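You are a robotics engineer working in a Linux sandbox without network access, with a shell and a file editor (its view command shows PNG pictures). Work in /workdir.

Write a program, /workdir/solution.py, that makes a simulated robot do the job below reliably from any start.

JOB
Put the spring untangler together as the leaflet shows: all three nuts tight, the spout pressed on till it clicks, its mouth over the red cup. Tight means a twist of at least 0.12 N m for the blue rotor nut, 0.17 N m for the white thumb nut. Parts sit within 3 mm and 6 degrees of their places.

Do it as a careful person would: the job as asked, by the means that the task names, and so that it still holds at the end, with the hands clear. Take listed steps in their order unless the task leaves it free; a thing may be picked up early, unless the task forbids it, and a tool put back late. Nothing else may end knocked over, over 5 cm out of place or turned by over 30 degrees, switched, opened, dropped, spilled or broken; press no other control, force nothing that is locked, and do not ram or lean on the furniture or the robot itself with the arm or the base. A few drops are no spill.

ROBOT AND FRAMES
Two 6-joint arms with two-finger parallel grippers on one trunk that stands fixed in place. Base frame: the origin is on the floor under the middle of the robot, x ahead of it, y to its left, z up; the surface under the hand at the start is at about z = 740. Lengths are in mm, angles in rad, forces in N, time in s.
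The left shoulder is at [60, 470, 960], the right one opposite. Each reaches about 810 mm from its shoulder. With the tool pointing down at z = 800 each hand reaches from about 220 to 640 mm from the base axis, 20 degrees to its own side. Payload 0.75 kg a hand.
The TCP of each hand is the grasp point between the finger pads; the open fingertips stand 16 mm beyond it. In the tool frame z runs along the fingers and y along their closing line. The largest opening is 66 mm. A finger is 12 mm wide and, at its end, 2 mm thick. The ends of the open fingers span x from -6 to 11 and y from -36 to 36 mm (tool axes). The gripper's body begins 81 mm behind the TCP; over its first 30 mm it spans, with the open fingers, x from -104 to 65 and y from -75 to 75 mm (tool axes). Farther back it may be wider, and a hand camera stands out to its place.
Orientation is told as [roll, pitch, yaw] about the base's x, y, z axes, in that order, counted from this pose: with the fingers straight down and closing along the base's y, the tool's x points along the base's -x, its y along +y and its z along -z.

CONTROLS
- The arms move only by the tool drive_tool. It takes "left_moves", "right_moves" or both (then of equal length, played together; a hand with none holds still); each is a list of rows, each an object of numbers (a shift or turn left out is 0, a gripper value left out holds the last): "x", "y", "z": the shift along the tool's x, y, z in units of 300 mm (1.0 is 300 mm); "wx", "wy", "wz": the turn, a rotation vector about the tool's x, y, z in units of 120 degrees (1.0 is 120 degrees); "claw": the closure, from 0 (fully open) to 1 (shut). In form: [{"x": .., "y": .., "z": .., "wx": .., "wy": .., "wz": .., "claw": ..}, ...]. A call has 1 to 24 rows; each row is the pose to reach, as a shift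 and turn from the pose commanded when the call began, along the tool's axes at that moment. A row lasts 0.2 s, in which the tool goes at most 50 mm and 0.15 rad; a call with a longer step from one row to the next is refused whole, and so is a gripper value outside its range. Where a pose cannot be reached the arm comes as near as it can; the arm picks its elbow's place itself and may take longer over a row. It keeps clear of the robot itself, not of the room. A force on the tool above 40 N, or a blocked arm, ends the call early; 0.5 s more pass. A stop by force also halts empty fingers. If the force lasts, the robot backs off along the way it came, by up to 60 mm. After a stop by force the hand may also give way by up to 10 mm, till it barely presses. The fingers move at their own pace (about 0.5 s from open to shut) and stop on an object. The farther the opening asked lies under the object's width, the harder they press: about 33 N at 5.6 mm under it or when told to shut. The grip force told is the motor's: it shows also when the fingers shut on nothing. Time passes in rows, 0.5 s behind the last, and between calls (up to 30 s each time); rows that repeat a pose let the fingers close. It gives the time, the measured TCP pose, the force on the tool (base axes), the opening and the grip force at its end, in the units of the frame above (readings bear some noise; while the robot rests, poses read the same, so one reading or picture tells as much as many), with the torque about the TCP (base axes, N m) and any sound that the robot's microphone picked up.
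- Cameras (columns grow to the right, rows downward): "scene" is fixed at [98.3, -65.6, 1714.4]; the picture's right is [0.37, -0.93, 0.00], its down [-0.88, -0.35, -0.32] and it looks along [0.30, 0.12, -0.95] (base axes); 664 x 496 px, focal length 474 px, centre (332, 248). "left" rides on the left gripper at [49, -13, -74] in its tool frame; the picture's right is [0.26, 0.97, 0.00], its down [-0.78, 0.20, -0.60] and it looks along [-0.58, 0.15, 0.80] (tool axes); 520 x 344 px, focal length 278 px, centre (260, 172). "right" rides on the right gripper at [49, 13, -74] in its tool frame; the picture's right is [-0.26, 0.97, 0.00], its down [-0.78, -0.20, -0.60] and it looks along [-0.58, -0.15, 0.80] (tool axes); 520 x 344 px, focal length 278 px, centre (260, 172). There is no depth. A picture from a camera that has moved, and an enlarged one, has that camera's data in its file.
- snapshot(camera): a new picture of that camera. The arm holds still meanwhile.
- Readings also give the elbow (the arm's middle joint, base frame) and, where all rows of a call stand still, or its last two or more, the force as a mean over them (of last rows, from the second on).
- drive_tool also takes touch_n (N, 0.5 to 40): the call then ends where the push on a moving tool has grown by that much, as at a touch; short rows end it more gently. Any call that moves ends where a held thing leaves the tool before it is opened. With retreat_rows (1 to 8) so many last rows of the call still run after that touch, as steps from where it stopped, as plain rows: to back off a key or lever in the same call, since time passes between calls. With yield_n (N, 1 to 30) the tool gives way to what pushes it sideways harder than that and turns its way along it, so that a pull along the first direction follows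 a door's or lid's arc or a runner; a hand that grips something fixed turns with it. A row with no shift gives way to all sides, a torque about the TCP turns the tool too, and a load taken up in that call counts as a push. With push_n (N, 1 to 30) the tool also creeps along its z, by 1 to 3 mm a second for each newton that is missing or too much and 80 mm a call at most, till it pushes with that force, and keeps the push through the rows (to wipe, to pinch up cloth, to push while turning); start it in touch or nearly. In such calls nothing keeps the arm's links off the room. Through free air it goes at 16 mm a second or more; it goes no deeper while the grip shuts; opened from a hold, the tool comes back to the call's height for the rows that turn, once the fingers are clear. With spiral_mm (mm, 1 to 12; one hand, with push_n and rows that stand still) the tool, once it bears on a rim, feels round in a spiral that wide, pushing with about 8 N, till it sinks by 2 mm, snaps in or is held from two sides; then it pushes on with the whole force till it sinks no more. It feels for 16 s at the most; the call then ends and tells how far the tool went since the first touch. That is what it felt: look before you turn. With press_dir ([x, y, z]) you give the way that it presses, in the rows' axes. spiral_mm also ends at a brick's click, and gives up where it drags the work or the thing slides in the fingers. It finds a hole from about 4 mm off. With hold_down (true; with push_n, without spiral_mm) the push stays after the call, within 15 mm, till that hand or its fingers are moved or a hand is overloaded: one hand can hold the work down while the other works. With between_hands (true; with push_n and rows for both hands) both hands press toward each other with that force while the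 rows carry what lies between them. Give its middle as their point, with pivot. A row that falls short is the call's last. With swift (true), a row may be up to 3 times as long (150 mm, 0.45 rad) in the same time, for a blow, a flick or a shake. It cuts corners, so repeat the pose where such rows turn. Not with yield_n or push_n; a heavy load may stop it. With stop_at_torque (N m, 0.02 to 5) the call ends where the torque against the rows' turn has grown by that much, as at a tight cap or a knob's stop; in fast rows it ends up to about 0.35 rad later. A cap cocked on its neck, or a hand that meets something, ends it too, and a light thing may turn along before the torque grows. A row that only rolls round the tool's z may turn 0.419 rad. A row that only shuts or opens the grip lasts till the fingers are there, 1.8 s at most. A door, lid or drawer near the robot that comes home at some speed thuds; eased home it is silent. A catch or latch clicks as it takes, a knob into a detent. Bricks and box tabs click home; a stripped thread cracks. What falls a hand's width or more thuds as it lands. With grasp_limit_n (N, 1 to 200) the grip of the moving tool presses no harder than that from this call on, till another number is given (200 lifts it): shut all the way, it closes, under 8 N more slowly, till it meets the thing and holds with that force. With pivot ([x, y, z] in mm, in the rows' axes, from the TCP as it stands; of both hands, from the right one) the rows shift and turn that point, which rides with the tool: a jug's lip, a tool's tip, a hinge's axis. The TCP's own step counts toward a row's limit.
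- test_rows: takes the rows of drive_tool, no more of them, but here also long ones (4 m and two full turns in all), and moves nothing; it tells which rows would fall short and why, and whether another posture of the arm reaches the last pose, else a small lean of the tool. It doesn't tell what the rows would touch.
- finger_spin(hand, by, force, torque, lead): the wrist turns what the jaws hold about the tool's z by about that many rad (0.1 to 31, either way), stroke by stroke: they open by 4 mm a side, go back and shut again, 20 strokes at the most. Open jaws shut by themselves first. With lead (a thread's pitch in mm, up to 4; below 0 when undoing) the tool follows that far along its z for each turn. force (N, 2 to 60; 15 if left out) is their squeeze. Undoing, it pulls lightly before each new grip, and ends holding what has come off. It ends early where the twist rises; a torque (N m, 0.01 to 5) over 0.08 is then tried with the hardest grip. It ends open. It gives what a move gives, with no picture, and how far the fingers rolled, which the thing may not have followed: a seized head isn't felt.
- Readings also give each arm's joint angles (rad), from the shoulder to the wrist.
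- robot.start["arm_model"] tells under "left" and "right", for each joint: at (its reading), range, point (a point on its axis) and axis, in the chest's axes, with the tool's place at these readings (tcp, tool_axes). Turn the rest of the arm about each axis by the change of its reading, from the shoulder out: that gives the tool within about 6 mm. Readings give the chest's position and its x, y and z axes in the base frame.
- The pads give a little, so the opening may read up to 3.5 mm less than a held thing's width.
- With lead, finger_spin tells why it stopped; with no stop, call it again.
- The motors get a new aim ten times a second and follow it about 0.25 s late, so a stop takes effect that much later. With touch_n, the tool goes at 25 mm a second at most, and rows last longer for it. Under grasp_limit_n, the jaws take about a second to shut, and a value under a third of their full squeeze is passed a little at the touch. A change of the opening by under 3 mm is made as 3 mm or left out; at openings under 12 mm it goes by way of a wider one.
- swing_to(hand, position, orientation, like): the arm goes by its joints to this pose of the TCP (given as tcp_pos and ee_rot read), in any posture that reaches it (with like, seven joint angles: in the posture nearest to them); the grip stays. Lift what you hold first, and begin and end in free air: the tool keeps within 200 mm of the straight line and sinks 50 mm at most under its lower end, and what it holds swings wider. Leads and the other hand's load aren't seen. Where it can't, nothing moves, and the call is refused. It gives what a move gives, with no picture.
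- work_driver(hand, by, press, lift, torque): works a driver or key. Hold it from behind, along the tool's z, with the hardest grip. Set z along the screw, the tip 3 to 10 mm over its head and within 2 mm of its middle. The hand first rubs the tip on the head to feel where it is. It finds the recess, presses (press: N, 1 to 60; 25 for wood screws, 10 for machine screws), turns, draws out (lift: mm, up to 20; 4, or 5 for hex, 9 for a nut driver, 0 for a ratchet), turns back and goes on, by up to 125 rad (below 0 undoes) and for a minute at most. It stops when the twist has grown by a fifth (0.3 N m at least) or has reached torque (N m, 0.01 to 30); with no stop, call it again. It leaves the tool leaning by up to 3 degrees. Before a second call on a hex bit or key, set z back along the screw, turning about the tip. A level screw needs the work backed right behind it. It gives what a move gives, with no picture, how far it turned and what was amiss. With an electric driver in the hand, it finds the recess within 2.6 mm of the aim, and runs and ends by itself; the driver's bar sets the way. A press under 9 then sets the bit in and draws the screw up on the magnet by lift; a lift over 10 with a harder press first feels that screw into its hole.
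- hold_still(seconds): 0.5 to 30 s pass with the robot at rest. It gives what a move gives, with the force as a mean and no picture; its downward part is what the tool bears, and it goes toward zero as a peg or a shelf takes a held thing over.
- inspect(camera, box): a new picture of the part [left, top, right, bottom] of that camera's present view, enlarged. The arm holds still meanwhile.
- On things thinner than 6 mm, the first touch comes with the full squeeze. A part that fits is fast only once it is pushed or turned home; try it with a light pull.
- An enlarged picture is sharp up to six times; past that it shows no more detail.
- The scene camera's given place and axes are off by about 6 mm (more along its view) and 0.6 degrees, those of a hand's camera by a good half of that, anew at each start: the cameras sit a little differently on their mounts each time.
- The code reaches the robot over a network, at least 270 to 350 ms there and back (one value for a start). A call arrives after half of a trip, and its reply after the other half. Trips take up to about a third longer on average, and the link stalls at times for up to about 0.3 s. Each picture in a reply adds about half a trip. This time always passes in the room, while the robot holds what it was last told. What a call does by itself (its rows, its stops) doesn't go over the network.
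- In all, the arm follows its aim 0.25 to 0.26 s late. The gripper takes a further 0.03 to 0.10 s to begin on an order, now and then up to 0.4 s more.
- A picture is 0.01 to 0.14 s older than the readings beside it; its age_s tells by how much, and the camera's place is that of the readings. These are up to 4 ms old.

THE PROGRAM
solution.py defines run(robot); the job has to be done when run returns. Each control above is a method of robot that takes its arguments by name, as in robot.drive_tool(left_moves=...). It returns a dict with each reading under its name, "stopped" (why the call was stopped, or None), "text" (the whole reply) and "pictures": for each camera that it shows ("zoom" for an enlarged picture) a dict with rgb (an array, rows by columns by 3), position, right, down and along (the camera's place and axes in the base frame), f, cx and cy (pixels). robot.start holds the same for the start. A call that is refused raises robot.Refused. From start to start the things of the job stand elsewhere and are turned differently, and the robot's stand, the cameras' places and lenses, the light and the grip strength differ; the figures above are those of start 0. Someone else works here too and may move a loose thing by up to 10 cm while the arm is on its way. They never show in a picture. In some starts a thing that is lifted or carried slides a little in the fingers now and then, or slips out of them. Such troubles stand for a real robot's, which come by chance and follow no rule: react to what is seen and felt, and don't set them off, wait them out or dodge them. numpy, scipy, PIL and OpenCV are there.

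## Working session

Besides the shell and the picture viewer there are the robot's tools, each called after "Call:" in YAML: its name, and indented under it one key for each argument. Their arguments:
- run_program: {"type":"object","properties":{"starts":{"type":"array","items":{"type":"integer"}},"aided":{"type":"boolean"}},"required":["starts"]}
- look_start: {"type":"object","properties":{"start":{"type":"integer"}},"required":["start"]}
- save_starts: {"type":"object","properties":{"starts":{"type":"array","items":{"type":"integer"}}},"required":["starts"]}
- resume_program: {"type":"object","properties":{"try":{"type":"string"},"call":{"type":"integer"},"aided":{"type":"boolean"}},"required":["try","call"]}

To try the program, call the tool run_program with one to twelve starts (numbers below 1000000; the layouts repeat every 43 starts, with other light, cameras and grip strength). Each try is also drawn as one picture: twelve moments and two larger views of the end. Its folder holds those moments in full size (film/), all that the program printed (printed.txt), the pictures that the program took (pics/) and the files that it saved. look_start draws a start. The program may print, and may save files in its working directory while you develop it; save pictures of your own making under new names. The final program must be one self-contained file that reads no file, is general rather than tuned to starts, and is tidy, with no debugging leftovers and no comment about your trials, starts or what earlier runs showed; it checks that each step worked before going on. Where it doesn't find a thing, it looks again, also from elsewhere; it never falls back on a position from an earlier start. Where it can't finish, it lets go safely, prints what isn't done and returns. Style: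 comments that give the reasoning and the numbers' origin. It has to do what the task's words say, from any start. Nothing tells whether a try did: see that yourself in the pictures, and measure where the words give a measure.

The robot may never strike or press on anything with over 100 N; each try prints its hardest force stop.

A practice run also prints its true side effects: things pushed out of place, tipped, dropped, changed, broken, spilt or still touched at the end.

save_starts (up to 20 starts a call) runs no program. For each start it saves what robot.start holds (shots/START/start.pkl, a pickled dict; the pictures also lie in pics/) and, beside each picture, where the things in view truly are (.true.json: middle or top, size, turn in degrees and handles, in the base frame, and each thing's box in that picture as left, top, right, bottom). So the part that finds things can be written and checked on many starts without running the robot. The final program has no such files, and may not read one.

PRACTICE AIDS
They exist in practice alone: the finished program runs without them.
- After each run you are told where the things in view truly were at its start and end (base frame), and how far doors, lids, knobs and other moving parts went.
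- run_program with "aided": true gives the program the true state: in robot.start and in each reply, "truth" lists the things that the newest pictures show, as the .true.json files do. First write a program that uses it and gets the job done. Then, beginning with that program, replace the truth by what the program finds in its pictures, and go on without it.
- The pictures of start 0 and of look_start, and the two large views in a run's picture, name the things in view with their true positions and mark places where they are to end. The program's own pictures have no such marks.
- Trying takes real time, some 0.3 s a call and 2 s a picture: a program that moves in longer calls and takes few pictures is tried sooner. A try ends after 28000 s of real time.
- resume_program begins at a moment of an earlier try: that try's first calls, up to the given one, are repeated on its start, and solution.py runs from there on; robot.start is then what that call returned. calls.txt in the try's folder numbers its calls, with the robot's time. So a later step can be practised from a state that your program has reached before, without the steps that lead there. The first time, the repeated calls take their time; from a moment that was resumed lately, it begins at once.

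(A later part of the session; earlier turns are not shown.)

```bash
cd /workdir && wc -l src/*.py && cat src/40_arm.py
```

```text
   185 src/10_geom.py
   377 src/20_shapes.py
   160 src/25_parts.py
   315 src/30_vision.py
   302 src/40_arm.py
   173 src/50_room.py
   371 src/60_bench.py
   329 src/65_hands.py
   375 src/70_fitting.py
   137 src/80_job.py
  2724 total


# ---------------------------------------------------------------------------------------- arms

# What is off about an arm: six joint zeros, the shoulder's pose and the camera's pose on the hand.
ERROR_SIZE = np.r_[np.array([0.7, 0.7, 0.7, 2, 2, 2]) * DEG, [2] * 3, [0.2 * DEG] * 3,
                   [4] * 3, [0.3 * DEG] * 3]
# How far a joint stays behind its aim after a short step, and how widely it lands round that.
STICKING = np.array([0.0025, 0.016, 0.005, 0.002, 0.003, 0.003])
SCATTER = np.array([0.0016, 0.0035, 0.004, 0.0016, 0.0035, 0.0025])
STIFFNESS = np.array([43, 265, 227, 10, 37, 10.4])    # of the joints, in N m to the radian
JOINT_SETS = np.array(list(product((False, True), repeat=6))[1:])


def sag(q):
    """The shoulder and the elbow hang below their aim in proportion to the hand's lever."""
    fore = FOREARM * np.sin(q[1] + q[2]) + 90 * np.sin(q[1] + q[2] + q[4] * np.cos(q[3]))
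    return np.array([0, 0.011 * (fore + UPPER_ARM * np.sin(q[1] + CRANK)), 0.008 * fore, 0, 0, 0]) / 300


class Arm:
    """One arm. Poses are true ones, by the calibration; `q` and `aim` are in the motors' terms."""

    def __init__(self, rig, hand):
        self.rig, self.hand = rig, hand
        self.errors = np.zeros(18)
        self.biases = [np.zeros(6)]                   # of the pose reading against the pictures'
        self.claw, self.holding = 0.0, None           # holding: (part, its pose in the tool frame)
        self.note(rig.robot.start)
        self.aim = self.q - sag(self.q)

    def note(self, reply):
        if self.hand + "_tcp_pos" not in reply:
            return
        at, rot, angles, self.opening = (
            reply[f"{self.hand}_{key}"] for key in ("tcp_pos", "ee_rot", "joint angles", "opening"))
        self.force, self.torque = (np.array(reply[self.hand + k]) for k in ("_contact_force", "_ft_torque"))  #DEV
        self.read = pose(at, Rotation.from_euler("xyz", rot).as_matrix() @ DOWN)
        # The pose reading is finer than the joint readings, which only pick the branch.
        angles, bias = np.delete(angles, 2), np.mean(self.biases, axis=0)
        q = backward(self.hand, pose(at + bias[:3], turn(bias[3:]) @ self.read[:3, :3]), angles)
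        self.q = angles if q is None or abs(q - angles).max() > 0.02 else q

    def joints_in(self, picture):
        return backward(self.hand, picture.told @ inv(camera_mount(self.hand)), self.q)

    def stand(self):
        at = pose(SHOULDER[self.hand])
        return at @ nudge(self.errors[6:12]) @ inv(at)

    def mount(self):
        return camera_mount(self.hand) @ nudge(self.errors[12:])

    def tool(self, q=None):
        return self.stand() @ forward(self.hand, (self.q if q is None else q) + self.errors[:6])

    def joints(self, T, like=None):
        """The joint readings at which the tool is truly at T, or None if that is out of range."""
        q = backward(self.hand, inv(self.stand()) @ T, like)
        if q is None:
            return None
        q = q - self.errors[:6]
        return q if (q > JOINT_LOW + 0.04).all() and (q < JOINT_HIGH - 0.04).all() else None

    def play(self, aims, claw=None, **options):
        """Sends joint aims as rows, 24 to a call. Returns the last reply."""
        self.claw = self.claw if claw is None else float(claw)
        for first in range(0, len(aims), 24):
            chunk, origin = aims[first:first + 24], forward(self.hand, self.aim)
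            rows = [gap(origin, forward(self.hand, q)) / ([300] * 3 + [120 * DEG] * 3) for q in chunk]
            rows = [dict(zip(("x", "y", "z", "wx", "wy", "wz"), row.tolist())) for row in rows]
            if claw is not None:
                rows = [dict(row, claw=self.claw) for row in rows]
            reply = self.rig.call("drive_tool", **{self.hand + "_moves": rows}, **options)
            self.aim = chunk[-1]
            if reply["stopped"]:
                self.forget_aim()
                break
        return reply

    def forget_aim(self):
        """After the robot has chosen an aim itself, all that is known is that it lies near."""
        self.aim = self.q - sag(self.q)

    def relax(self):
        """Takes the aim back to where the arm is, so that it stops pushing."""
        self.ease_to(self.q - sag(self.q), 0.03)

    def bound_aim(self):
        """In free air no joint rests farther from its aim than its friction allows."""
        rest, room = self.q - sag(self.q), STICKING + 2.5 * SCATTER
        self.aim = np.clip(self.aim, rest - room, rest + room)

    def follow(self, path, speed=35.0, **options):
        """Runs through joint postures at about `speed` mm a row, easing in and out."""
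        path = np.array([self.q, *path])
        poses = [forward(self.hand, q) for q in path]
        steps = np.array([gap(a, b) for a, b in zip(poses, poses[1:])])
        rows = np.maximum(np.linalg.norm(steps[:, :3], axis=1) / speed,
                          np.linalg.norm(steps[:, 3:], axis=1) / min(0.11, speed / 250))
        rows = np.r_[0, np.cumsum(rows + 1e-6)]
        ease = np.minimum(np.arange(1, int(rows[-1]) + 4), 3.0)
        ease = np.cumsum(np.minimum(ease, ease[::-1]))
        path = np.array([np.interp(ease / ease[-1] * rows[-1], rows, joint) for joint in path.T]).T
        # Each joint's aim leads it by its friction, in the direction in which it is going.
        aims, lead = [self.aim], self.aim - self.q + sag(self.q)
        for before, q in zip([self.q, *path], path):
            going = np.minimum(abs(q - before) / 0.002, 1)
            lead = lead + going * (0.8 * STICKING * np.sign(q - before) - lead)
            aim = q - sag(q) + lead
            step = gap(forward(self.hand, aims[-1]), forward(self.hand, aim))
            count = int(max(norm(step[:3]) / 47, norm(step[3:]) / 0.14)) + 1       # a row's limits
            aims += list(np.linspace(aims[-1], aim, count + 1)[1:])
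        return self.play(aims[1:], **options)

    def straight(self, A, B, like):
        """Joint postures that take the tool along a straight line; None if one is out of range."""
        x, path = gap(A, B), []
        for t in np.linspace(0, 1, int(max(norm(x[:3]) / 15, norm(x[3:]) / 0.1)) + 2)[1:]:
            like = self.joints(A @ nudge(t * x), like)
            if like is None:
                return None
            path.append(like)
        return path

    def slide(self, T, speed=15.0, **options):
        path = self.straight(self.tool(), T, self.q)
        if path is None:
            raise Trouble(f"the {self.hand} arm can't reach along that line")
        return self.follow(path, speed, **options)

    def home_in(self, T, point=(0, 0, 0), across=0.6, height=1.5, degrees=0.8, tries=25):
        """Trims until `point` of the tool is within these tolerances of where T has it.

        Every joint that moves lands at random within its SCATTER, so each try moves only the
        set of joints that promises the least error, and the others stay stuck where they are.
        """
        scale = 1 / np.array([across, across, height] + [degrees * DEG] * 3)
        lead = np.outer((-1, 1), STICKING)
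        for _ in range(tries):
            now = self.tool()
            miss = scale * np.r_[apply(T, point) - apply(now, point),
                                 turn_of(T[:3, :3] @ now[:3, :3].T)]
            if max(norm(miss[:2]), abs(miss[2]), norm(miss[3:])) < 1:
                return True
            J = jacobian(self.hand, self.q + self.errors[:6])
            J[:3] += np.cross(J[3:].T, now[:3, :3] @ point).T
            J *= scale[:, None]
            plans = []
            for moved in JOINT_SETS:
                step = np.zeros(6)
                step[moved] = np.linalg.lstsq(J[:, moved], miss, rcond=None)[0]
                plans.append((norm(miss - J @ step) ** 2 + 0.6 * norm(J * SCATTER * moved) ** 2,
                              step))
            step = min(plans, key=lambda plan: plan[0])[1]
            before, way, joints = self.q, (step > 0).astype(int), np.arange(6)
            aim = np.where(step != 0, before + step - sag(before) + lead[way, joints], self.aim)
            count = int(abs(step).max() / 0.02) + 1
            if self.play(list(np.linspace(self.aim, aim, count + 1)[1:]))["stopped"]:
                return False
            short = np.where(step != 0, before + step - self.q, 0)
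            lead[way, joints] += 0.6 * short
            lead = np.clip(lead, -STICKING - 5 * SCATTER, STICKING + 5 * SCATTER)
        return False

    def dip(self, depth):
        """Lowers the tool by the shoulder alone, which keeps it best on its line, until it has
        sunk by `depth` or bears on something with about 3 N. Tells whether it got down."""
        lever, goal = -jacobian(self.hand, self.q)[2, 1], self.tool()[2, 3] - depth
        aim, stalls = self.aim.copy(), 0
        aim[1] = max(aim[1], (self.q - sag(self.q) + 0.6 * STICKING)[1])
        while self.tool()[2, 3] > goal and stalls < 3:
            before, aim = self.tool()[2, 3], aim + [0, 2.5 / lever, 0, 0, 0, 0]
            if self.play([(self.aim + aim) / 2, aim])["stopped"]:
                return False
            stalls = stalls + 1 if before - self.tool()[2, 3] < 0.9 else 0
        return stalls < 3

    def pushing(self, force, going=None):
        """The aim at which the tool pushes with this force while the joints are `going` that way,
        or while something holds it where it is."""
        torque = force @ jacobian(self.hand, self.q)[:3] / 1000
        going = torque if going is None else going / 0.02
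        return self.q - sag(self.q) + torque / STIFFNESS + STICKING * np.clip(going, -1, 1)

    def ease_to(self, aim, step=0.012, **options):
        count = int(abs(aim - self.aim).max() / step) + 1
        return self.play(list(np.linspace(self.aim, aim, count + 1)[1:]), **options)

    def open_to(self, opening, **options):
        return self.play([self.aim] * 2, claw=np.clip(1 - opening / WIDEST, 0, 1), **options)

    def roll_to(self, angle, opening=None, step=0.4, **options):
        """Turns the last joint alone, by `step` a row, after the fingers have had their time."""
        aims = list(np.linspace(self.aim, np.r_[self.aim[:5], angle],
                                int(abs(angle - self.aim[5]) / step) + 2)[1:])
        if opening is None:
            return self.play(aims, **options)
        return self.play([self.aim] * 3 + aims, claw=1 - opening / WIDEST, **options)


class Rig:
    """The robot with its cameras, and their calibration."""

    def __init__(self, robot):
        self.robot = robot
        self.arms = {hand: Arm(self, hand) for hand in HANDS}
        self.scene_error, self.clicked = np.zeros(6), False
        # Until it has seen the table, a camera is taken to have no cast.
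        self.greens = {camera: np.array([-0.24, -0.17, 4.5]) for camera in ("scene", *HANDS)}
        self.lenses = {}
        for camera, data in robot.start["pictures"].items():
            self.lenses[camera] = self.develop(camera, data)

    def call(self, name, **arguments):
        try:
            reply = getattr(self.robot, name)(**arguments)
        except self.robot.Refused as refusal:
            raise Trouble(f"{name} was refused: {refusal}") from None
        for arm in self.arms.values():
            arm.note(reply)
        heard = reply["text"].partition("heard:")[2].partition("\n")[0]
        self.clicked |= "click" in heard or "snap" in heard
        return reply

    def develop(self, camera, data):
        # Each picture has its own exposure, so the table in it is the better measure of its light.
        green, share = table_colour(data["rgb"])
        if share > 0.1:
            self.greens[camera] = green
        green = self.greens[camera]
        picture = Picture(data, green, camera)
        if camera in self.arms:
            arm = self.arms[camera]
            picture.q, picture.opening = arm.joints_in(picture), round(arm.opening, 1)
            told = picture.told @ inv(camera_mount(camera))
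            arm.biases.append(np.r_[told[:3, 3] - arm.read[:3, 3],
                                    turn_of(told[:3, :3] @ arm.read[:3, :3].T)])
        self.place(picture)
        return picture

    def place(self, picture):
        """Gives a picture its camera's calibrated pose."""
        if picture.camera in self.arms:
            arm = self.arms[picture.camera]
            picture.pose = arm.tool(picture.q) @ arm.mount()
            picture.blinds = [(fingers_shape(picture.opening), inv(arm.mount()))]
        else:
            picture.pose = picture.told @ nudge(self.scene_error)

    def snapshot(self, camera):
        return self.develop(camera, self.call("snapshot", camera=camera)["pictures"][camera])

    def camera_pose(self, camera):
        arm = self.arms.get(camera)
        return arm.tool() @ arm.mount() if arm else self.lenses[camera].told @ nudge(self.scene_error)

    def close_up(self, camera, points, margin):
        """An enlarged picture of these points and `margin` mm round them; None if out of view."""
        lens = self.lenses[camera]
        seen = apply(inv(self.camera_pose(camera)), np.reshape(points, (-1, 3)))
        uv = lens.pixels(seen[seen[:, 2] > 20])
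        if not lens.inside(uv).any():
            return None
        room = margin * lens.f / np.median(seen[:, 2].clip(20))
        low, high = np.maximum(uv.min(0) - room, 0), np.minimum(uv.max(0) + room, lens.size)
        half = lens.size / 2 * np.clip(((high - low) / lens.size).max(), 1 / 6, 1)
        if half[0] > 0.45 * lens.size[0]:
            return self.snapshot(camera)
        middle = np.clip((low + high) / 2, half, lens.size - half)
        box = [int(v) for v in (*(middle - half), *(middle + half))]
        return self.develop(camera, self.call("inspect", camera=camera, box=box)["pictures"]["zoom"])

    def calibrate(self, base_views, finger_views, base):
        """Fits the errors of both arms and of the scene camera, and the base's pose, to views of
        the base and of the fingers. A view is (picture, pose in its camera's frame, information).
        """
        size = np.r_[ERROR_SIZE, ERROR_SIZE, [5, 5, 8], [0.6 * DEG] * 3,
                     [30, 30, 0.5], np.array([0.15, 0.15, 10]) * DEG]
        # No view counts as better than the arm's own model is: 0.2 mm and 0.08 degrees.
        roots = [np.linalg.cholesky(np.linalg.inv(np.linalg.inv(information + 1e-6 * np.eye(6))
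                                                  + spread(0.2, 0.08))).T
                 for *_, information in base_views + finger_views]

        def misses(x):
            errors = x * size
            self.arms["left"].errors, self.arms["right"].errors = errors[:18], errors[18:36]
            self.scene_error, B = errors[36:42], base @ nudge(errors[42:])
            for picture, *_ in base_views:
                self.place(picture)
            gaps = [gap(picture.pose @ seen, B) for picture, seen, _ in base_views]
            gaps += [gap(self.arms[picture.camera].mount() @ seen, np.eye(4))
                     for picture, seen, _ in finger_views]
            gaps = np.array([root @ g for root, g in zip(roots, gaps)])
            return gaps, np.linalg.norm(gaps, axis=1, keepdims=True)

        x, trust = np.zeros(48), 1.0
        for _ in range(3):                            # a view that disagrees loses its say
            x = least_squares(lambda x: np.r_[(misses(x)[0] * trust).ravel(), x], x, method="lm",
                              ftol=1e-3).x
            trust = 1 / np.hypot(1, misses(x)[1] / 5)
        return base @ nudge((x * size)[42:]), misses(x)[1].ravel()
```

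```bash
cd /workdir && cat src/60_bench.py
```

```text
# ------------------------------------------------------------------------- moving and looking

PARKED = {hand: pose((250, -400 * MIRROR[hand], 1100), DOWN) for hand in HANDS}
# The table within the arms' reach, in cells that one enlarged picture shows sharply enough.
CELLS = [np.array([(x + dx, y + dy, TABLE) for dx, dy in product((0, 160), (0, 190))])
         for x, y in product(range(190, 660, 160), range(-370, 380, 190))]
LOOKOUTS = [np.array([x, y, TABLE]) for y, x in product((30, 240, -200), (530, 320))]


def log(*words):
    print(*words, flush=True)


class Bench:
    """What is known of the table, how the arms move over it, and how things are found on it."""

    def __init__(self, robot):
        self.rig = Rig(robot)
        self.arms = self.rig.arms
        self.base, self.board, self.parts = Part("base"), Part("board"), make_parts()
        self.clutter = Clutter()
        self.clutter.carve(self.rig.lenses["scene"])
        self.course = []                              # poses that the base is about to go through
        self.mirages = []                             # where a close look didn't find a part
        self.doubts = set()                           # to be told at the end
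        self.rng, self.calibrated = np.random.default_rng(0), False

    # What stands where.

    def holder(self, part):
        return next((a for a in self.arms.values() if a.holding and a.holding[0] is part), None)

    def other(self, arm):
        return next(a for a in self.arms.values() if a is not arm)

    def loose(self):
        return [p for p in self.parts if not p.fitted and p.T is not None and not self.holder(p)]

    def body(self, part):
        """A part's shape; for the base, together with all that has been fitted to it."""
        return alone(part.name) + [(p.shape, raised(p.place, p.height)) for p in self.parts
                                   if p.fitted and part is self.base]

    def things(self, without=()):
        """(part, pose) of all that has a model and isn't in a hand."""
        things = [(p, p.T) for p in (self.base, self.board, *self.loose()) if p.T is not None]
        if self.base not in without:
            things += [(p, self.base.T @ raised(p.place, p.height)) for p in self.parts if p.fitted]
        return [(p, T) for p, T in things if p not in without]

    def room(self, without=(), extra=()):
        return Room(self.clutter.points(), PLATFORM, *extra,
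                    *(apply(T, skin(p.name)) for p, T in self.things(without)))

    def site(self):
        """Where the base is going to stand."""
        return self.course[-1] if self.course else self.base.T

    def later_room(self, part, without=(), extra=()):
        """The room as it will be when this part's turn comes."""
        turns = [k for k, p in enumerate(self.parts) if p.name == part.name]
        built = [apply(self.site() @ p.place, skin(p.name)) for p in self.parts[:turns[-1]]]
        built.append(smeared(apply(self.site(), skin("base")), 8 * bool(self.course)))
        return self.room([part, self.base, *self.parts[:turns[0]], *without], [*built, *extra])

    def load(self, arm):
        """The gripper's points and those of what it holds."""
        cloud = gripper(round(arm.opening))
        if arm.holding:
            part, H = arm.holding
            points = apply(H, skin(part.name)[::5])
            cloud = np.vstack([cloud, np.c_[points, np.ones(len(points))]])
        return cloud

    def outline(self, arm):
        return apply(arm.tool(), self.load(arm)[:, :3])

    # Moving.

    def checked(self, arm, reply):
        if arm.holding:
            self.feel_held(arm)
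        if reply["stopped"]:
            raise Trouble(f"the {arm.hand} arm was stopped: {reply['stopped']}")

    def feel_held(self, arm):
        """The fingers close up when a thing leaves them."""
        part = arm.holding[0]
        if arm.opening < max(0.3, 0.5 * part.hold.width - 2):
            arm.holding, part.T = None, None
            arm.open_to(30, grasp_limit_n=200)
            raise Trouble(f"the {part.name} has slipped out of the fingers")

    def travel(self, arm, T):
        other, parking = self.other(arm), T is PARKED[arm.hand]
        if not parking and not other.holding:
            self.park(other)
        goal = arm.joints(T)
        if goal is None:
            raise Trouble(f"the {arm.hand} arm can't reach there")
        room = self.room(extra=[self.outline(other)])
        path, short = route(arm, goal, room, self.load(arm))
        if short > 9 and not parking:
            raise Trouble(f"the {arm.hand} arm has no clear way")
        self.checked(arm, arm.follow(path, speed=26.0 if arm.holding or short > 9 else 36.0))
        arm.bound_aim()

    def park(self, arm):
        if norm(gap(arm.tool(), PARKED[arm.hand])[:3]) > 60:
            self.travel(arm, PARKED[arm.hand])

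    def slide(self, arm, T, speed=12.0):
        self.checked(arm, arm.slide(T, speed))

    def lower(self, arm, T):
        """Goes down to T in short stages, or until the hand stops following.

        The joints are soft, so an aim a few mm beyond a contact presses with a few newtons.
        """
        stalls = 0
        for _ in range(14):
            left = (arm.tool() - T)[2, 3]
            if left < 0.5 or stalls == 2:
                break
            self.slide(arm, raised(T, left - min(7.0, left + 2) - 2 * stalls), speed=3.0)
            stalls = stalls + 1 if left - (arm.tool() - T)[2, 3] < 0.8 else 0

    def viewpoints(self, arm, target, count):
        """Postures high over the table from which the target shows just beyond the fingers."""
        mount, room, found = camera_mount(arm.hand), self.room(), []
        ray = mount[:3, :3] @ unit((0, -0.22, 1))
        for _ in range(20000):
            eye = self.rng.uniform((240, -330, 1030), (560, 330, 1160))
            R, sight = rz(self.rng.uniform(-PI, PI)) @ DOWN, unit(target - eye)
            R = turn(unit(np.cross(R @ ray, sight)) * np.arccos(R @ ray @ sight)) @ R
            T = pose(eye - R @ mount[:3, 3], R)
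            cost, q = strain(arm, T)
            if cost < 6 and T[2, 3] > 970 and room.clearance(T, self.load(arm), 45) > 40:
                found.append(q)
                if len(found) == count:
                    return np.array(found)
        raise Trouble(f"the {arm.hand} arm has nowhere to look from")

    def look_from_above(self, arm, target):
        """Each time from a new place: the nearest to the target of a few."""
        tools = [arm.tool(q) for q in self.viewpoints(arm, target, 4)]
        self.travel(arm, min(tools, key=lambda T: norm(T[:3, 3] - target)))

    # Looking at a thing that is believed to be somewhere.

    def close_view(self, camera, part, T, cov, margin, earlier=()):
        """A new close-up, and the part fitted to it and to any earlier ones."""
        picture = self.rig.close_up(camera, apply(T, skin(part.name)[::20]), margin)
        if picture is None:
            return None, Fit(T, np.zeros((6, 6)), 0.0, 0.0, 0)
        others = [(p.shape, A) for p, A in self.things([part]) if norm((A - T)[:3, 3]) < 200]
        for arm in self.arms.values():
            if arm.holding and arm.holding[0] is not part:
                others.append((arm.holding[0].shape, arm.tool() @ arm.holding[1]))
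            if arm.holding and arm.hand != camera:
                others.append((fingers_shape(round(arm.opening)), arm.tool()))
        # The rotor's disc fits at any turn, so its blades are tried all round.
        turns = ROUND[:6] if part.name == "rotor" and part in self.loose() else ROUND[:1]
        fits = [(T @ S, fit([picture, *earlier], self.body(part), T @ S, cov, others)) for S in turns]
        T, found = max(fits, key=lambda tried: tried[1].edges + 0.02 * (tried is fits[0]))
        if not earlier:
            found.T = tempered(part.name, found, T, cov, picture.pose[:3, 3])
        return picture, found

    def look_at(self, arm, part, shift):
        """Brings a loose part's pose up to date."""
        if part is self.base:
            return self.check_base(arm, shift)
        for cov, margin in ((resting(part, part.T, shift), 6 + 2 * shift),
                            (resting(part, part.T, 9, height=7, tilt=5), 30)):
            found = self.close_view(arm.hand, part, part.T, cov, margin)[1]
            if convincing(part.name, found):
                part.T = levelled(part.name, found.T)
                return
        self.doubt_place(part)
        raise Trouble(f"the {part.name} isn't where it was")

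    def doubt_place(self, part):
        """The part has to be found anew, and near here only a hand's camera will be believed."""
        self.mirages.append((part.name, middle_of(part.name, part.T)))
        part.T = None

    def look_at_base(self, arm, shift):
        """Fits the base to new pictures until it holds still; tells whether it showed."""
        for _ in range(5):
            before, cov = self.base.T, spread([shift, shift, 0.2], [0.1, 0.1, 0.7 * shift])
            found = self.close_view(arm.hand, self.base, before, cov, 3 * shift)[1]
            if found.edges < 0.48 or found.count < 60:
                return False
            # It stands level on the table, and what counts is where its upper end is.
            self.base.T = flat(*apply(found.T, 90 * UP)[:2], yaw_of(found.T), before[2, 3])
            moved = norm(gap(before, self.base.T) * (1, 1, 0, 0, 0, 80))
            if max(shift, moved) < 2:
                break
            shift = max(min(shift, moved / 2), 0.8)
        return True

    def check_base(self, arm, shift):
        """Brings the base's pose up to date; if it doesn't show from here, the hand goes up."""
        if not self.look_at_base(arm, shift):
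            self.find_base(arm)

    def find_base(self, arm):
        """From above all of the base shows, so that a wrong match is told from the right one."""
        if arm.holding:                               # that would block the view
            self.park(arm)
            arm = self.other(arm)
        for k in range(5):
            if k == 2 and self.search([self.base]):
                break
            self.look_from_above(arm, apply(self.base.T, (34, 0, 90)))
            if self.look_at_base(arm, 9.0):
                return
        raise Trouble("the base is nowhere to be seen")

    def measure_held(self, arm, camera=None):
        """Finds how the part really lies in the fingers; tells whether it showed."""
        self.feel_held(arm)
        part, H = arm.holding
        T, pads = arm.tool() @ H, arm.tool() @ pose((PAD_X, 0, 10))
        # It can slide and turn between the pads far more than across them.
        for shift, degrees in (((1.2, 0.5, 1.2), (2, 3, 2)), ((4, 1, 4), (5, 14, 6))):
            cov = spinless(part, seen_from(pads, T, shift, degrees))
            picture, found = self.close_view(camera or arm.hand, part, T, cov, 8 + 3 * shift[0])
            if found.count >= 20 and found.edges > 0.45:
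                arm.holding = part, inv(arm.tool(None if camera else picture.q)) @ found.T
                return True
        return False

    # Searching the table.

    def grounded(self, part, T, eye):
        """One view tells little of distance: T is moved along the line of sight until the thing
        rests on the table, the peg board or the base's plate."""
        points = apply(T, skin(part.name))
        floor = np.full(len(points), TABLE)
        for slab, top in ((self.board, 12), (self.base, 10)):
            if slab.T is not None and part in self.parts:
                normals, limits, _ = slab.shape.blocks[0]
                below = apply(inv(slab.T), points) * (1, 1, 0) + 5 * UP
                floor[(below @ normals.T < limits - 3).all(1)] = TABLE + top
        ray = eye - middle_of(part.name, T)
        return pose(ray / ray[2] * (floor - points[:, 2]).max()) @ T

    def identify(self, camera, part, guesses):
        """Tries the best guesses for each resting attitude on close-ups; the winner or None."""
        name, size, tried, best = part.name, size_of(part.name), [], (0.72, None)
        alike = Room(*(apply(T, skin(p.name)) for p, T in self.things([part])
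                       if colour_of(p.name) == colour_of(name) and p in self.parts))
        # From afar, the same thing would be mistaken for the part again.
        wrong = [at for kind, at in self.mirages if kind == name and camera == "scene"]
        guesses = sorted((guess for guess in guesses
                          if all(norm(middle_of(name, guess[2]) - at) > 9 + 0.4 * size for at in wrong)),
                         key=lambda guess: -guess[0])
        for merit, rest, T in guesses:
            middle, near = middle_of(name, T), [at for k, at in tried if k == rest]
            if (merit < 0.55 * guesses[0][0] or len(near) == (2 if rest else 4)
                    or any(norm(middle - at) < size for at in near)
                    or alike.tree.query(middle)[0] < 8.5):
                continue
            tried.append((rest, middle))
            T = self.grounded(part, T, self.rig.camera_pose(camera)[:3, 3])
            cov = resting(part, T, 2 + 0.06 * size, height=3, tilt=14 if name == "spout" else 1)
            picture, found = self.close_view(camera, part, T, cov, 14)
            if name == "spout":                       # its outline changes as it tilts
                picture, found = self.close_view(camera, part, found.T, 0.4 * cov, 14)
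            if convincing(name, found):
                # Upside down, a thing shows only some of the same edges, and those fit as well.
                merit = found.merit + 0.12 * (rest == 0) - 0.6 * spill(picture, name, found.T)
                if merit > best[0]:
                    best = merit, self.grounded(part, levelled(name, found.T), picture.pose[:3, 3])
        return best[1]

    def search(self, parts):
        """Looks for things all over the table, with the scene camera and then with the hands'
        from one place after another. Returns those that it doesn't find."""
        # What may lie on top of others, or carry them, comes first.
        missing = sorted(parts, key=lambda part: part.name not in ("base", "board", "spout"))
        for target in [None, *LOOKOUTS]:
            if not missing:
                break
            if target is None:
                camera, cells = "scene", CELLS
                for arm in self.arms.values():
                    self.park(arm)
            else:
                arm = self.arms[HANDS[int(target[1] < 0)]]
                arm = self.other(arm) if arm.holding else arm
                camera, cells = arm.hand, [c for c in CELLS if norm(c.mean(0) - target) < 240]
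                self.look_from_above(arm, target)
                arm.open_to(WIDEST)
            guesses = {part.name: [] for part in missing}
            for cell in cells:
                picture = self.rig.close_up(camera, np.vstack([cell, cell + 50 * UP]), 30)
                if picture is not None:
                    self.clutter.carve(picture)
                    for name, part in {part.name: part for part in missing}.items():
                        guesses[name] += scan(picture, name, self.body(part), cell)
            for part in missing[:]:
                T = self.identify(camera, part, guesses[part.name])
                if T is not None:
                    part.T = T
                    self.clutter.explain(apply(T, skin(part.name)))
                    missing.remove(part)
        return missing

    # Calibration.

    def base_view(self, picture, shift, degrees):
        """The base as a camera that may be this far off shows it, first wide, then enlarged."""
        B = self.base.T
        cov = seen_from(picture.pose, B, shift, degrees) + spread((10, 10, 3), (0.5, 0.5, 2))
        found = fit([picture], alone("base"), B, cov)
        picture.cache.clear()
        if found.edges > 0.45:
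            picture = self.rig.close_up(picture.camera, apply(found.T, skin("base")[::50]), 10)
            found = fit([picture], alone("base"), found.T,
                        np.linalg.inv(0.1 * found.information + np.linalg.inv(cov)))
            picture.cache.clear()
            if found.edges > 0.58:
                return [(picture, inv(picture.pose) @ found.T, found.information)]
        return []

    def finger_view(self, arm, picture):
        tool, blinds, picture.blinds = arm.tool(picture.q), picture.blinds, []
        found = fit([picture], [(fingers_shape(picture.opening), np.eye(4))], tool,
                    seen_from(picture.pose, tool, 4, 0.3) + spread(0.01, 0.01))
        picture.blinds = blinds
        return [(picture, inv(picture.pose) @ found.T, found.information)] * (found.edges > 0.85)

    def calibrate(self):
        """Each hand camera looks at the base from eight sides, and at its own fingers."""
        if self.search([self.base]):
            raise Trouble("the base is nowhere to be seen")
        scene_views, base_views, finger_views, wide = [], [], [], []
        for arm in self.arms.values():
            postures = self.viewpoints(arm, apply(self.base.T, (34, 0, 70)), 120)
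            scaled, chosen, views = postures / postures.std(0), [0], []
            while len(chosen) < 8:                    # as unlike as can be
                apart = np.linalg.norm(scaled[:, None] - scaled[chosen], axis=2).min(1)
                chosen.append(apart.argmax())
            for k, q in enumerate(sorted(postures[chosen], key=lambda q: q[5])):
                # An arm may be in the scene camera's way, so it tries until it has a good view.
                scene_views = scene_views or self.base_view(self.rig.snapshot("scene"), 6, 0.6)
                self.travel(arm, arm.tool(q))
                arm.open_to((WIDEST, 48)[k % 2])
                wide.append(self.rig.snapshot(arm.hand))
                finger_views += self.finger_view(arm, wide[-1])
                views += self.base_view(wide[-1], 8, 2.5)
            if len(views) < 6:
                raise Trouble(f"the {arm.hand} camera doesn't make out the base")
            base_views += views
        self.base.T, misses = self.rig.calibrate(scene_views + base_views, finger_views, self.base.T)
        log(f"calibrated on {len(scene_views)} + {len(base_views)} + {len(finger_views)} views, "
            f"which miss by {np.median(misses):.1f} to {misses.max():.1f} standard deviations")
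        if np.quantile(misses, 0.8) > 6:
            raise Trouble("the views of the base disagree")
        self.clutter, self.calibrated = Clutter(), True
        for picture in wide:
            self.rig.place(picture)
            self.clutter.carve(picture)
            picture.cache.clear()
        self.clutter.carve(self.rig.snapshot("scene"))
        self.clutter.explain(apply(self.base.T, skin("base")))
```

```bash
cd /workdir && cat src/65_hands.py
```

```text
# -------------------------------------------------------------------------- handling the parts

HOVER = 55.0                                          # how far before a grip the hand looks
ASIDE = 45.0                                          # from there to a second viewpoint


class Grip:
    """A hold, turned about the part's axis, for one arm: G is the tool in the part's frame."""

    def __init__(self, cost, arm, hold, G):
        self.cost, self.arm, self.hold, self.G = cost, arm, hold, G


@lru_cache(maxsize=None)
def usable_holds(name, snug=False):
    """The holds at which the open gripper clears the part itself, also on the way in."""
    room = Room(skin(name))
    return [hold for hold in (map(Hold.snug, HOLDS[name]) if snug else HOLDS[name])
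            if all(room.clearance(backed(hold.G, d), gripper(hold.opening)) > 1.5
                   for d in (0, 12, 30))]


def onward_holds(name, T):
    """The holds that get a part at T nearer to being fitted. The tool leans by 52 degrees at the
    most, so a part that is upside down has to be laid on its side first."""
    holds = usable_holds(name)
    if name == "spout" or T[2, 2] > 0.99:
        return [hold for hold in holds if hold.fits != (name == "spout")]
    return [hold for hold in holds if -hold.G[2, 2] > (0.6 if T[2, 2] > -0.5 else -0.8)]


def lies_on(upper, lower):
    """Whether one loose part reaches over another."""
    above, below = (apply(part.T, skin(part.name)) for part in (upper, lower))
    over = cKDTree(below[:, :2]).query(above[:, :2])[0] < 1.5
    under = cKDTree(above[:, :2]).query(below[:, :2])[0] < 1.5
    return over.sum() > 40 and above[over, 2].mean() > below[under, 2].mean() + 3


class Hands(Bench):
    """Picking things up, setting them down and passing them from hand to hand."""

    def each_grip(self, part, T, room, holds=None, turns=None, lift=45.0, arms=None):
        """The best way for each arm and hold to have the part at T."""
        for arm, hold in product(arms or self.arms.values(), usable_holds(part.name) if holds is None else holds):
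            tools = [(strain(arm, T @ S @ hold.G)[0], T @ S @ hold.G) for S in turns or part.same
                     if (T @ S @ hold.G)[2, 2] < -0.5]
            best, cloud = (np.inf, None), gripper(hold.opening)
            for cost, tool in sorted(tools, key=lambda t: t[0]):
                if cost >= best[0]:
                    break
                ways = [backed(tool, HOVER), raised(tool, lift)]
                cost = max(cost, *(strain(arm, way)[0] for way in ways))
                if cost >= best[0] or above_table(tool, cloud) < 1.2:
                    continue
                clear = room.clearance(tool, cloud)
                for way in [backed(tool, 20), raised(tool, 20), *ways]:
                    clear = min(clear, room.clearance(way, cloud)) if clear > hold.margin else clear
                if clear > hold.margin:
                    best = min(best, (cost + (7 / clear) ** 2, tool), key=lambda t: t[0])
            if best[1] is not None:
                yield Grip(best[0] + hold.cost, arm, hold, inv(T) @ best[1])

    def grips(self, *what, **how):
        return sorted(self.each_grip(*what, **how), key=lambda grip: grip.cost)

    def graspable(self, part, room):
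        return any(self.each_grip(part, part.T, room))

    def carried(self, part, grip, T, room, turns, lift):
        """The best of T's turns for a part that is held with this grip; None if none will do."""
        grips = self.grips(part, T, room, [grip.hold.slid(grip.G)], turns, lift, [grip.arm])
        return T @ grips[0].G @ inv(grip.G) if grips else None

    def grip_of(self, arm):
        part, H = arm.holding
        return Grip(0.0, arm, part.hold, inv(H))

    # Picking up and setting down.

    def reach_for(self, part, grip):
        """Puts the open fingers round a thing, looking at it twice on the way."""
        arm, hold = grip.arm, grip.hold
        wide = self.room().clearance(backed(part.T @ grip.G, HOVER), gripper(WIDEST)) > 6
        opening = WIDEST if wide else hold.opening
        arm.open_to(min(opening, max(arm.opening, hold.opening)), grasp_limit_n=200)
        self.travel(arm, backed(part.T @ grip.G, HOVER))
        if abs(arm.opening - opening) > 2:
            arm.open_to(opening)
        if self.holder(part):
            self.size_up(arm, part)
        else:
            self.clutter.carve(self.rig.snapshot(arm.hand))
            self.look_at(arm, part, 4.0)
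        if min(self.room([part]).clearance(part.T @ grip.G, gripper(hold.opening)) - 1.0,
               above_table(part.T @ grip.G, gripper(hold.opening))) < 0:
            raise Trouble(f"there is no room for the fingers at the {part.name}")
        arm.open_to(hold.opening)
        if norm(gap(arm.tool(), backed(part.T @ grip.G, HOVER))[:3]) > 25:
            self.travel(arm, backed(part.T @ grip.G, HOVER))
        self.slide(arm, backed(part.T @ grip.G, 22))
        arm.home_in(backed(part.T @ grip.G, 22), across=1.5, height=4, degrees=1.5)
        self.look_at(arm, part, 1.0)
        if norm(gap(arm.tool(), backed(part.T @ grip.G, 22))[:3]) > 20:
            raise Trouble(f"the hand has lost its way to the {part.name}")
        self.slide(arm, backed(part.T @ grip.G, 2), speed=5.0)
        arm.home_in(part.T @ grip.G, (0, 0, 10), across=0.9 if "nut" in part.name else 1.2,
                    height=1.2, degrees=1.2)

    def close(self, arm, part, hold):
        arm.open_to(0, grasp_limit_n=GRIP_LIMIT.get(part.name, 200))
        # The pads give, so the opening reads up to 3.5 mm less than the width.
        if not max(0.3, hold.width - 5) < arm.opening < hold.width + 3:
            arm.open_to(hold.opening, grasp_limit_n=200)
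            self.back_off(arm)
            raise Trouble(f"the fingers didn't close on the {part.name} as they should")

    def pick_up(self, part, grip):
        """From the table or out of the other hand."""
        arm, giver = grip.arm, self.holder(part)
        self.reach_for(part, grip)
        self.close(arm, part, grip.hold)
        H = inv(arm.tool()) @ part.T
        H[1, 3] -= apply(H @ grip.G, (0, 0, 10))[1]                    # closing has centred it
        if giver:
            self.let_go(giver)
        arm.holding, part.hold = (part, H), grip.hold
        part.came_from = None if giver else part.T
        if giver:
            self.back_off(giver)
            self.measure_held(arm, giver.hand)        # its own camera sees it from one end only
        else:
            self.lift(arm, 40)
        self.measure_held(arm)

    def lift(self, arm, height):
        """Lifts what is held; but if it doesn't follow a light pull, the hand lets go."""
        start, part = arm.tool(), arm.holding[0]
        for pull in (14, 24):
            self.slide(arm, raised(start, pull), speed=5.0)
            if (arm.tool() - start)[2, 3] > 4:
                return self.slide(arm, raised(start, height), speed=8.0)
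        arm.relax()
        self.let_go(arm)
        part.fitted = norm((part.T - self.base.T @ part.place)[:2, 3]) < 4
        self.back_off(arm)
        raise Trouble(f"the {part.name} is fast where it is")

    def let_go(self, arm):
        part, H = arm.holding
        part.T, arm.holding = arm.tool() @ H, None
        arm.open_to(part.hold.opening, grasp_limit_n=200)

    def back_off(self, arm):
        self.slide(arm, backed(arm.tool(), 20), speed=5.0)
        if arm.joints(backed(arm.tool(), HOVER - 20)) is not None:
            self.slide(arm, backed(arm.tool(), HOVER - 20))

    def set_down(self, arm, T):
        part = arm.holding[0]
        self.travel(arm, raised(T, 30) @ inv(arm.holding[1]))
        self.measure_held(arm)
        self.slide(arm, raised(T, 5) @ inv(arm.holding[1]), speed=6.0)
        arm.home_in(raised(T, 4) @ inv(arm.holding[1]), across=3, height=3, degrees=1.5)
        self.lower(arm, T @ inv(arm.holding[1]))
        self.let_go(arm)
        part.T = levelled(part.name, part.T)
        self.back_off(arm)
        self.look_at(arm, part, 3.0)

    # Moving parts about on the table.

    def spots(self, part, arm, takers):
        """Free places for a part, the best first: its pose there, and the turns that fit in.
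        For a part that has fallen over, those at which it would stand upright come first."""
        name, spots = part.name, []
        space = self.clutter.space(np.vstack([
            self.room([part]).tree.data[1:], self.later_room(part).tree.data[1:],
            *(apply(B, skin("base")) for B in self.course)]))
        xy = self.clutter.xy[::2, ::2].reshape(-1, 2)
        far, stretch = (np.min([np.linalg.norm(xy - SHOULDER[a.hand][:2], axis=1) for a in arms], 0)
                        for arms in (takers or [arm], [arm]))
        remote = (((far - 520).clip(0) / 35) ** 2 + ((stretch - 520).clip(0) / 70) ** 2
                  + ((260 - xy[:, 0]).clip(0) / 20) ** 2
                  + np.linalg.norm(xy - part.T[:2, 3], axis=1) / 500)
        # Failing all else, it is let go just as it hangs in the hand.
        for rest in RESTS[name] + [laid(name, part.T)] * (not takers):
            spins = part.same[::2] if abs(rest[2, 2]) < 0.99 else ROUND[:1]
            foot = np.unique((apply(rest, skin(name)) / 9).round() * (9, 9, 0), axis=0)
            spare = np.array([space[self.clutter.cells(xy[:, None] + apply(S, foot)[:, :2])].min(1)
                              for S in ROUND]).T
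            most, chosen = spare.max(1), []
            for k in np.argsort(np.where(most < 7, np.inf, remote + (24 / most.clip(1)) ** 2)):
                if most[k] < 7 or len(chosen) == 16:
                    break
                if all(norm(xy[k] - at) >= 25 for at in chosen):
                    chosen.append(xy[k])
                    spots.append((flat(*xy[k]) @ rest, [
                        inv(rest) @ S @ rest @ spin for S, mm in zip(ROUND, spare[k])
                        for spin in spins if mm >= max(min(most[k] - 6, 16), 7)]))
        return spots

    def spot(self, part, grip, takers, spots):
        """The first of these places to which this grip can take a part, and where one of the
        takers (if any are named) can go on with it."""
        room, later = self.room([part]), self.later_room(part)
        for T, turns in spots:
            T = self.carried(part, grip, T, room, turns, 30)
            if T is None or takers and not any(
                    self.each_grip(part, T, later, onward_holds(part.name, T), arms=takers)):
                continue
            if not self.hems_in(part, T):
                return T
        return None

    def hems_in(self, part, T):
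        """Whether a part set down at T would keep the hands from a neighbour."""
        there = [smeared(apply(T, skin(part.name)), 6)]
        return any(not self.graspable(p, self.later_room(p, [part], there))
                   and self.graspable(p, self.later_room(p, [part]))
                   for p in self.loose() if p is not part and norm((p.T - T)[:2, 3]) < 150)

    def shift(self, part, takers):
        """Moves a loose part to a free spot, if possible one where a taker can get at it.
        Tells whether there was a way."""
        self.uncover(part)
        room, snug = self.room([part]), usable_holds(part.name, snug=True)
        spots, tried = lru_cache(lambda arm: self.spots(part, arm, takers)), []
        for grip in self.grips(part, part.T, room) or self.grips(part, part.T, room, snug):
            # The lean decides how far out the part can be set down, so each lean gets its turn.
            tried.append((grip.arm, round(grip.G[2, 2], 1)))
            if tried.count(tried[-1]) <= 3 and self.spot(part, grip, takers, spots(grip.arm)) is not None:
                log(f"  moving the {part.name} with the {grip.arm.hand} hand")
                self.pick_up(part, grip)
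                self.put_away(grip.arm, takers)
                return True
        return False

    def put_away(self, arm, takers):
        part, H = arm.holding
        part.T = arm.tool() @ H
        for wanted in (takers, []):
            T = self.spot(part, self.grip_of(arm), wanted, self.spots(part, arm, wanted))
            if T is not None:
                return self.set_down(arm, T)
        if part.came_from is None:
            raise Trouble(f"there is nowhere to set the {part.name} down")
        self.set_down(arm, part.came_from)

    def free_hands(self, but=None):
        for arm in self.arms.values():
            if arm.holding and arm.holding[0] is not but:
                self.put_away(arm, self.takers(arm.holding[0]))

    def takers(self, part):
        """The arm that is to take a part from the table."""
        at = apply(self.site(), part.place[:3, 3])
        arm = min(self.arms.values(), key=lambda arm: norm((at - SHOULDER[arm.hand])[:2]))
        return [self.other(arm) if part.name == "spout" else arm]

    def clear_away(self, part):
        return self.shift(part, self.takers(part)) or self.shift(part, [])

    def uncover(self, part):
        for other in self.loose():
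            if other is not part and lies_on(other, part) and not self.clear_away(other):
                raise Trouble(f"the {other.name} can't be taken off the {part.name}")

    def make_room(self, part):
        """Moves the neighbours that keep the hands from a part; tells whether there were any."""
        if self.graspable(part, self.room([part])):
            return False
        near = sorted(self.loose(), key=lambda p: norm((p.T - part.T)[:3, 3]))[1:4]
        return any(self.graspable(part, self.room([part, *group])) and all(map(self.clear_away, group))
                   for count in (1, 2) for group in combinations(near, count))

    def free_and_move(self, part):
        return self.clear_away(part) or self.make_room(part) and self.clear_away(part)

    # From hand to hand.

    def meeting(self, given, placings):
        """The other hand's best grip on a part that is held with `given`, and the part's pose in
        the air for that; None if the two hands would be in each other's way."""
        giver, best = given.arm, (np.inf, None, None)
        there = Room(*(apply(backed(given.G, d), gripper(given.hold.opening)[:, :3]) for d in (0, 25)))
        for grip in placings:
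            clear = min(there.clearance(backed(grip.G, d), gripper(grip.hold.opening))
                        for d in (0, 25, HOVER))
            if grip.arm is giver or clear < 4:
                continue
            # The hands lean toward each other alike, each from its own side.
            down = unit(given.G[:3, 2] + grip.G[:3, 2])
            across = unit(given.G[:3, 2] - grip.G[:3, 2]) * MIRROR[giver.hand]
            R = np.array([np.cross(down, across), across, -down])
            stations = [(g.arm, backed(g.G, d)) for g in (given, grip) for d in (0, HOVER)]
            stations.append((grip.arm, pose(ASIDE * given.G[:3, 2]) @ backed(grip.G, HOVER)))
            for _ in range(60):
                T = pose(self.rng.uniform((280, -70, 1000), (420, 70, 1070)),
                         turn(self.rng.normal(size=3) * (0.15, 0.3, 0.5)) @ R)
                cost = (grip.cost + (10 / clear) ** 2
                        + np.mean([strain(arm, T @ G)[0] for arm, G in stations]))
                if cost < best[0]:
                    best = cost, grip, T
        return best

    def size_up(self, arm, part):
        """Finds a part that the other hand holds out. With both hands leaning, the arms disagree
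        by up to 15 mm, and one view tells little of distance; so a second is taken from aside."""
        cov = spinless(part, seen_from(pose(middle_of(part.name, part.T)), part.T, 7, 2.5))
        picture, found = self.close_view(arm.hand, part, part.T, cov, 25)
        if picture is not None:
            self.slide(arm, pose(ASIDE * self.other(arm).tool()[:3, 2]) @ arm.tool())
            found = self.close_view(arm.hand, part, found.T, cov, 25, [picture])[1]
        if not convincing(part.name, found):
            raise Trouble(f"the {part.name} doesn't show in the other hand")
        part.T = found.T

    def hand_over(self, part, giver, placings):
        _, grip, T = self.meeting(self.grip_of(giver), placings)
        if grip is None:
            return self.put_away(giver, self.takers(part))
        log(f"  passing the {part.name} to the {grip.arm.hand} hand")
        self.travel(giver, T @ inv(giver.holding[1]))
        self.measure_held(giver)
        part.T = giver.tool() @ giver.holding[1]
        self.pick_up(part, grip)
```

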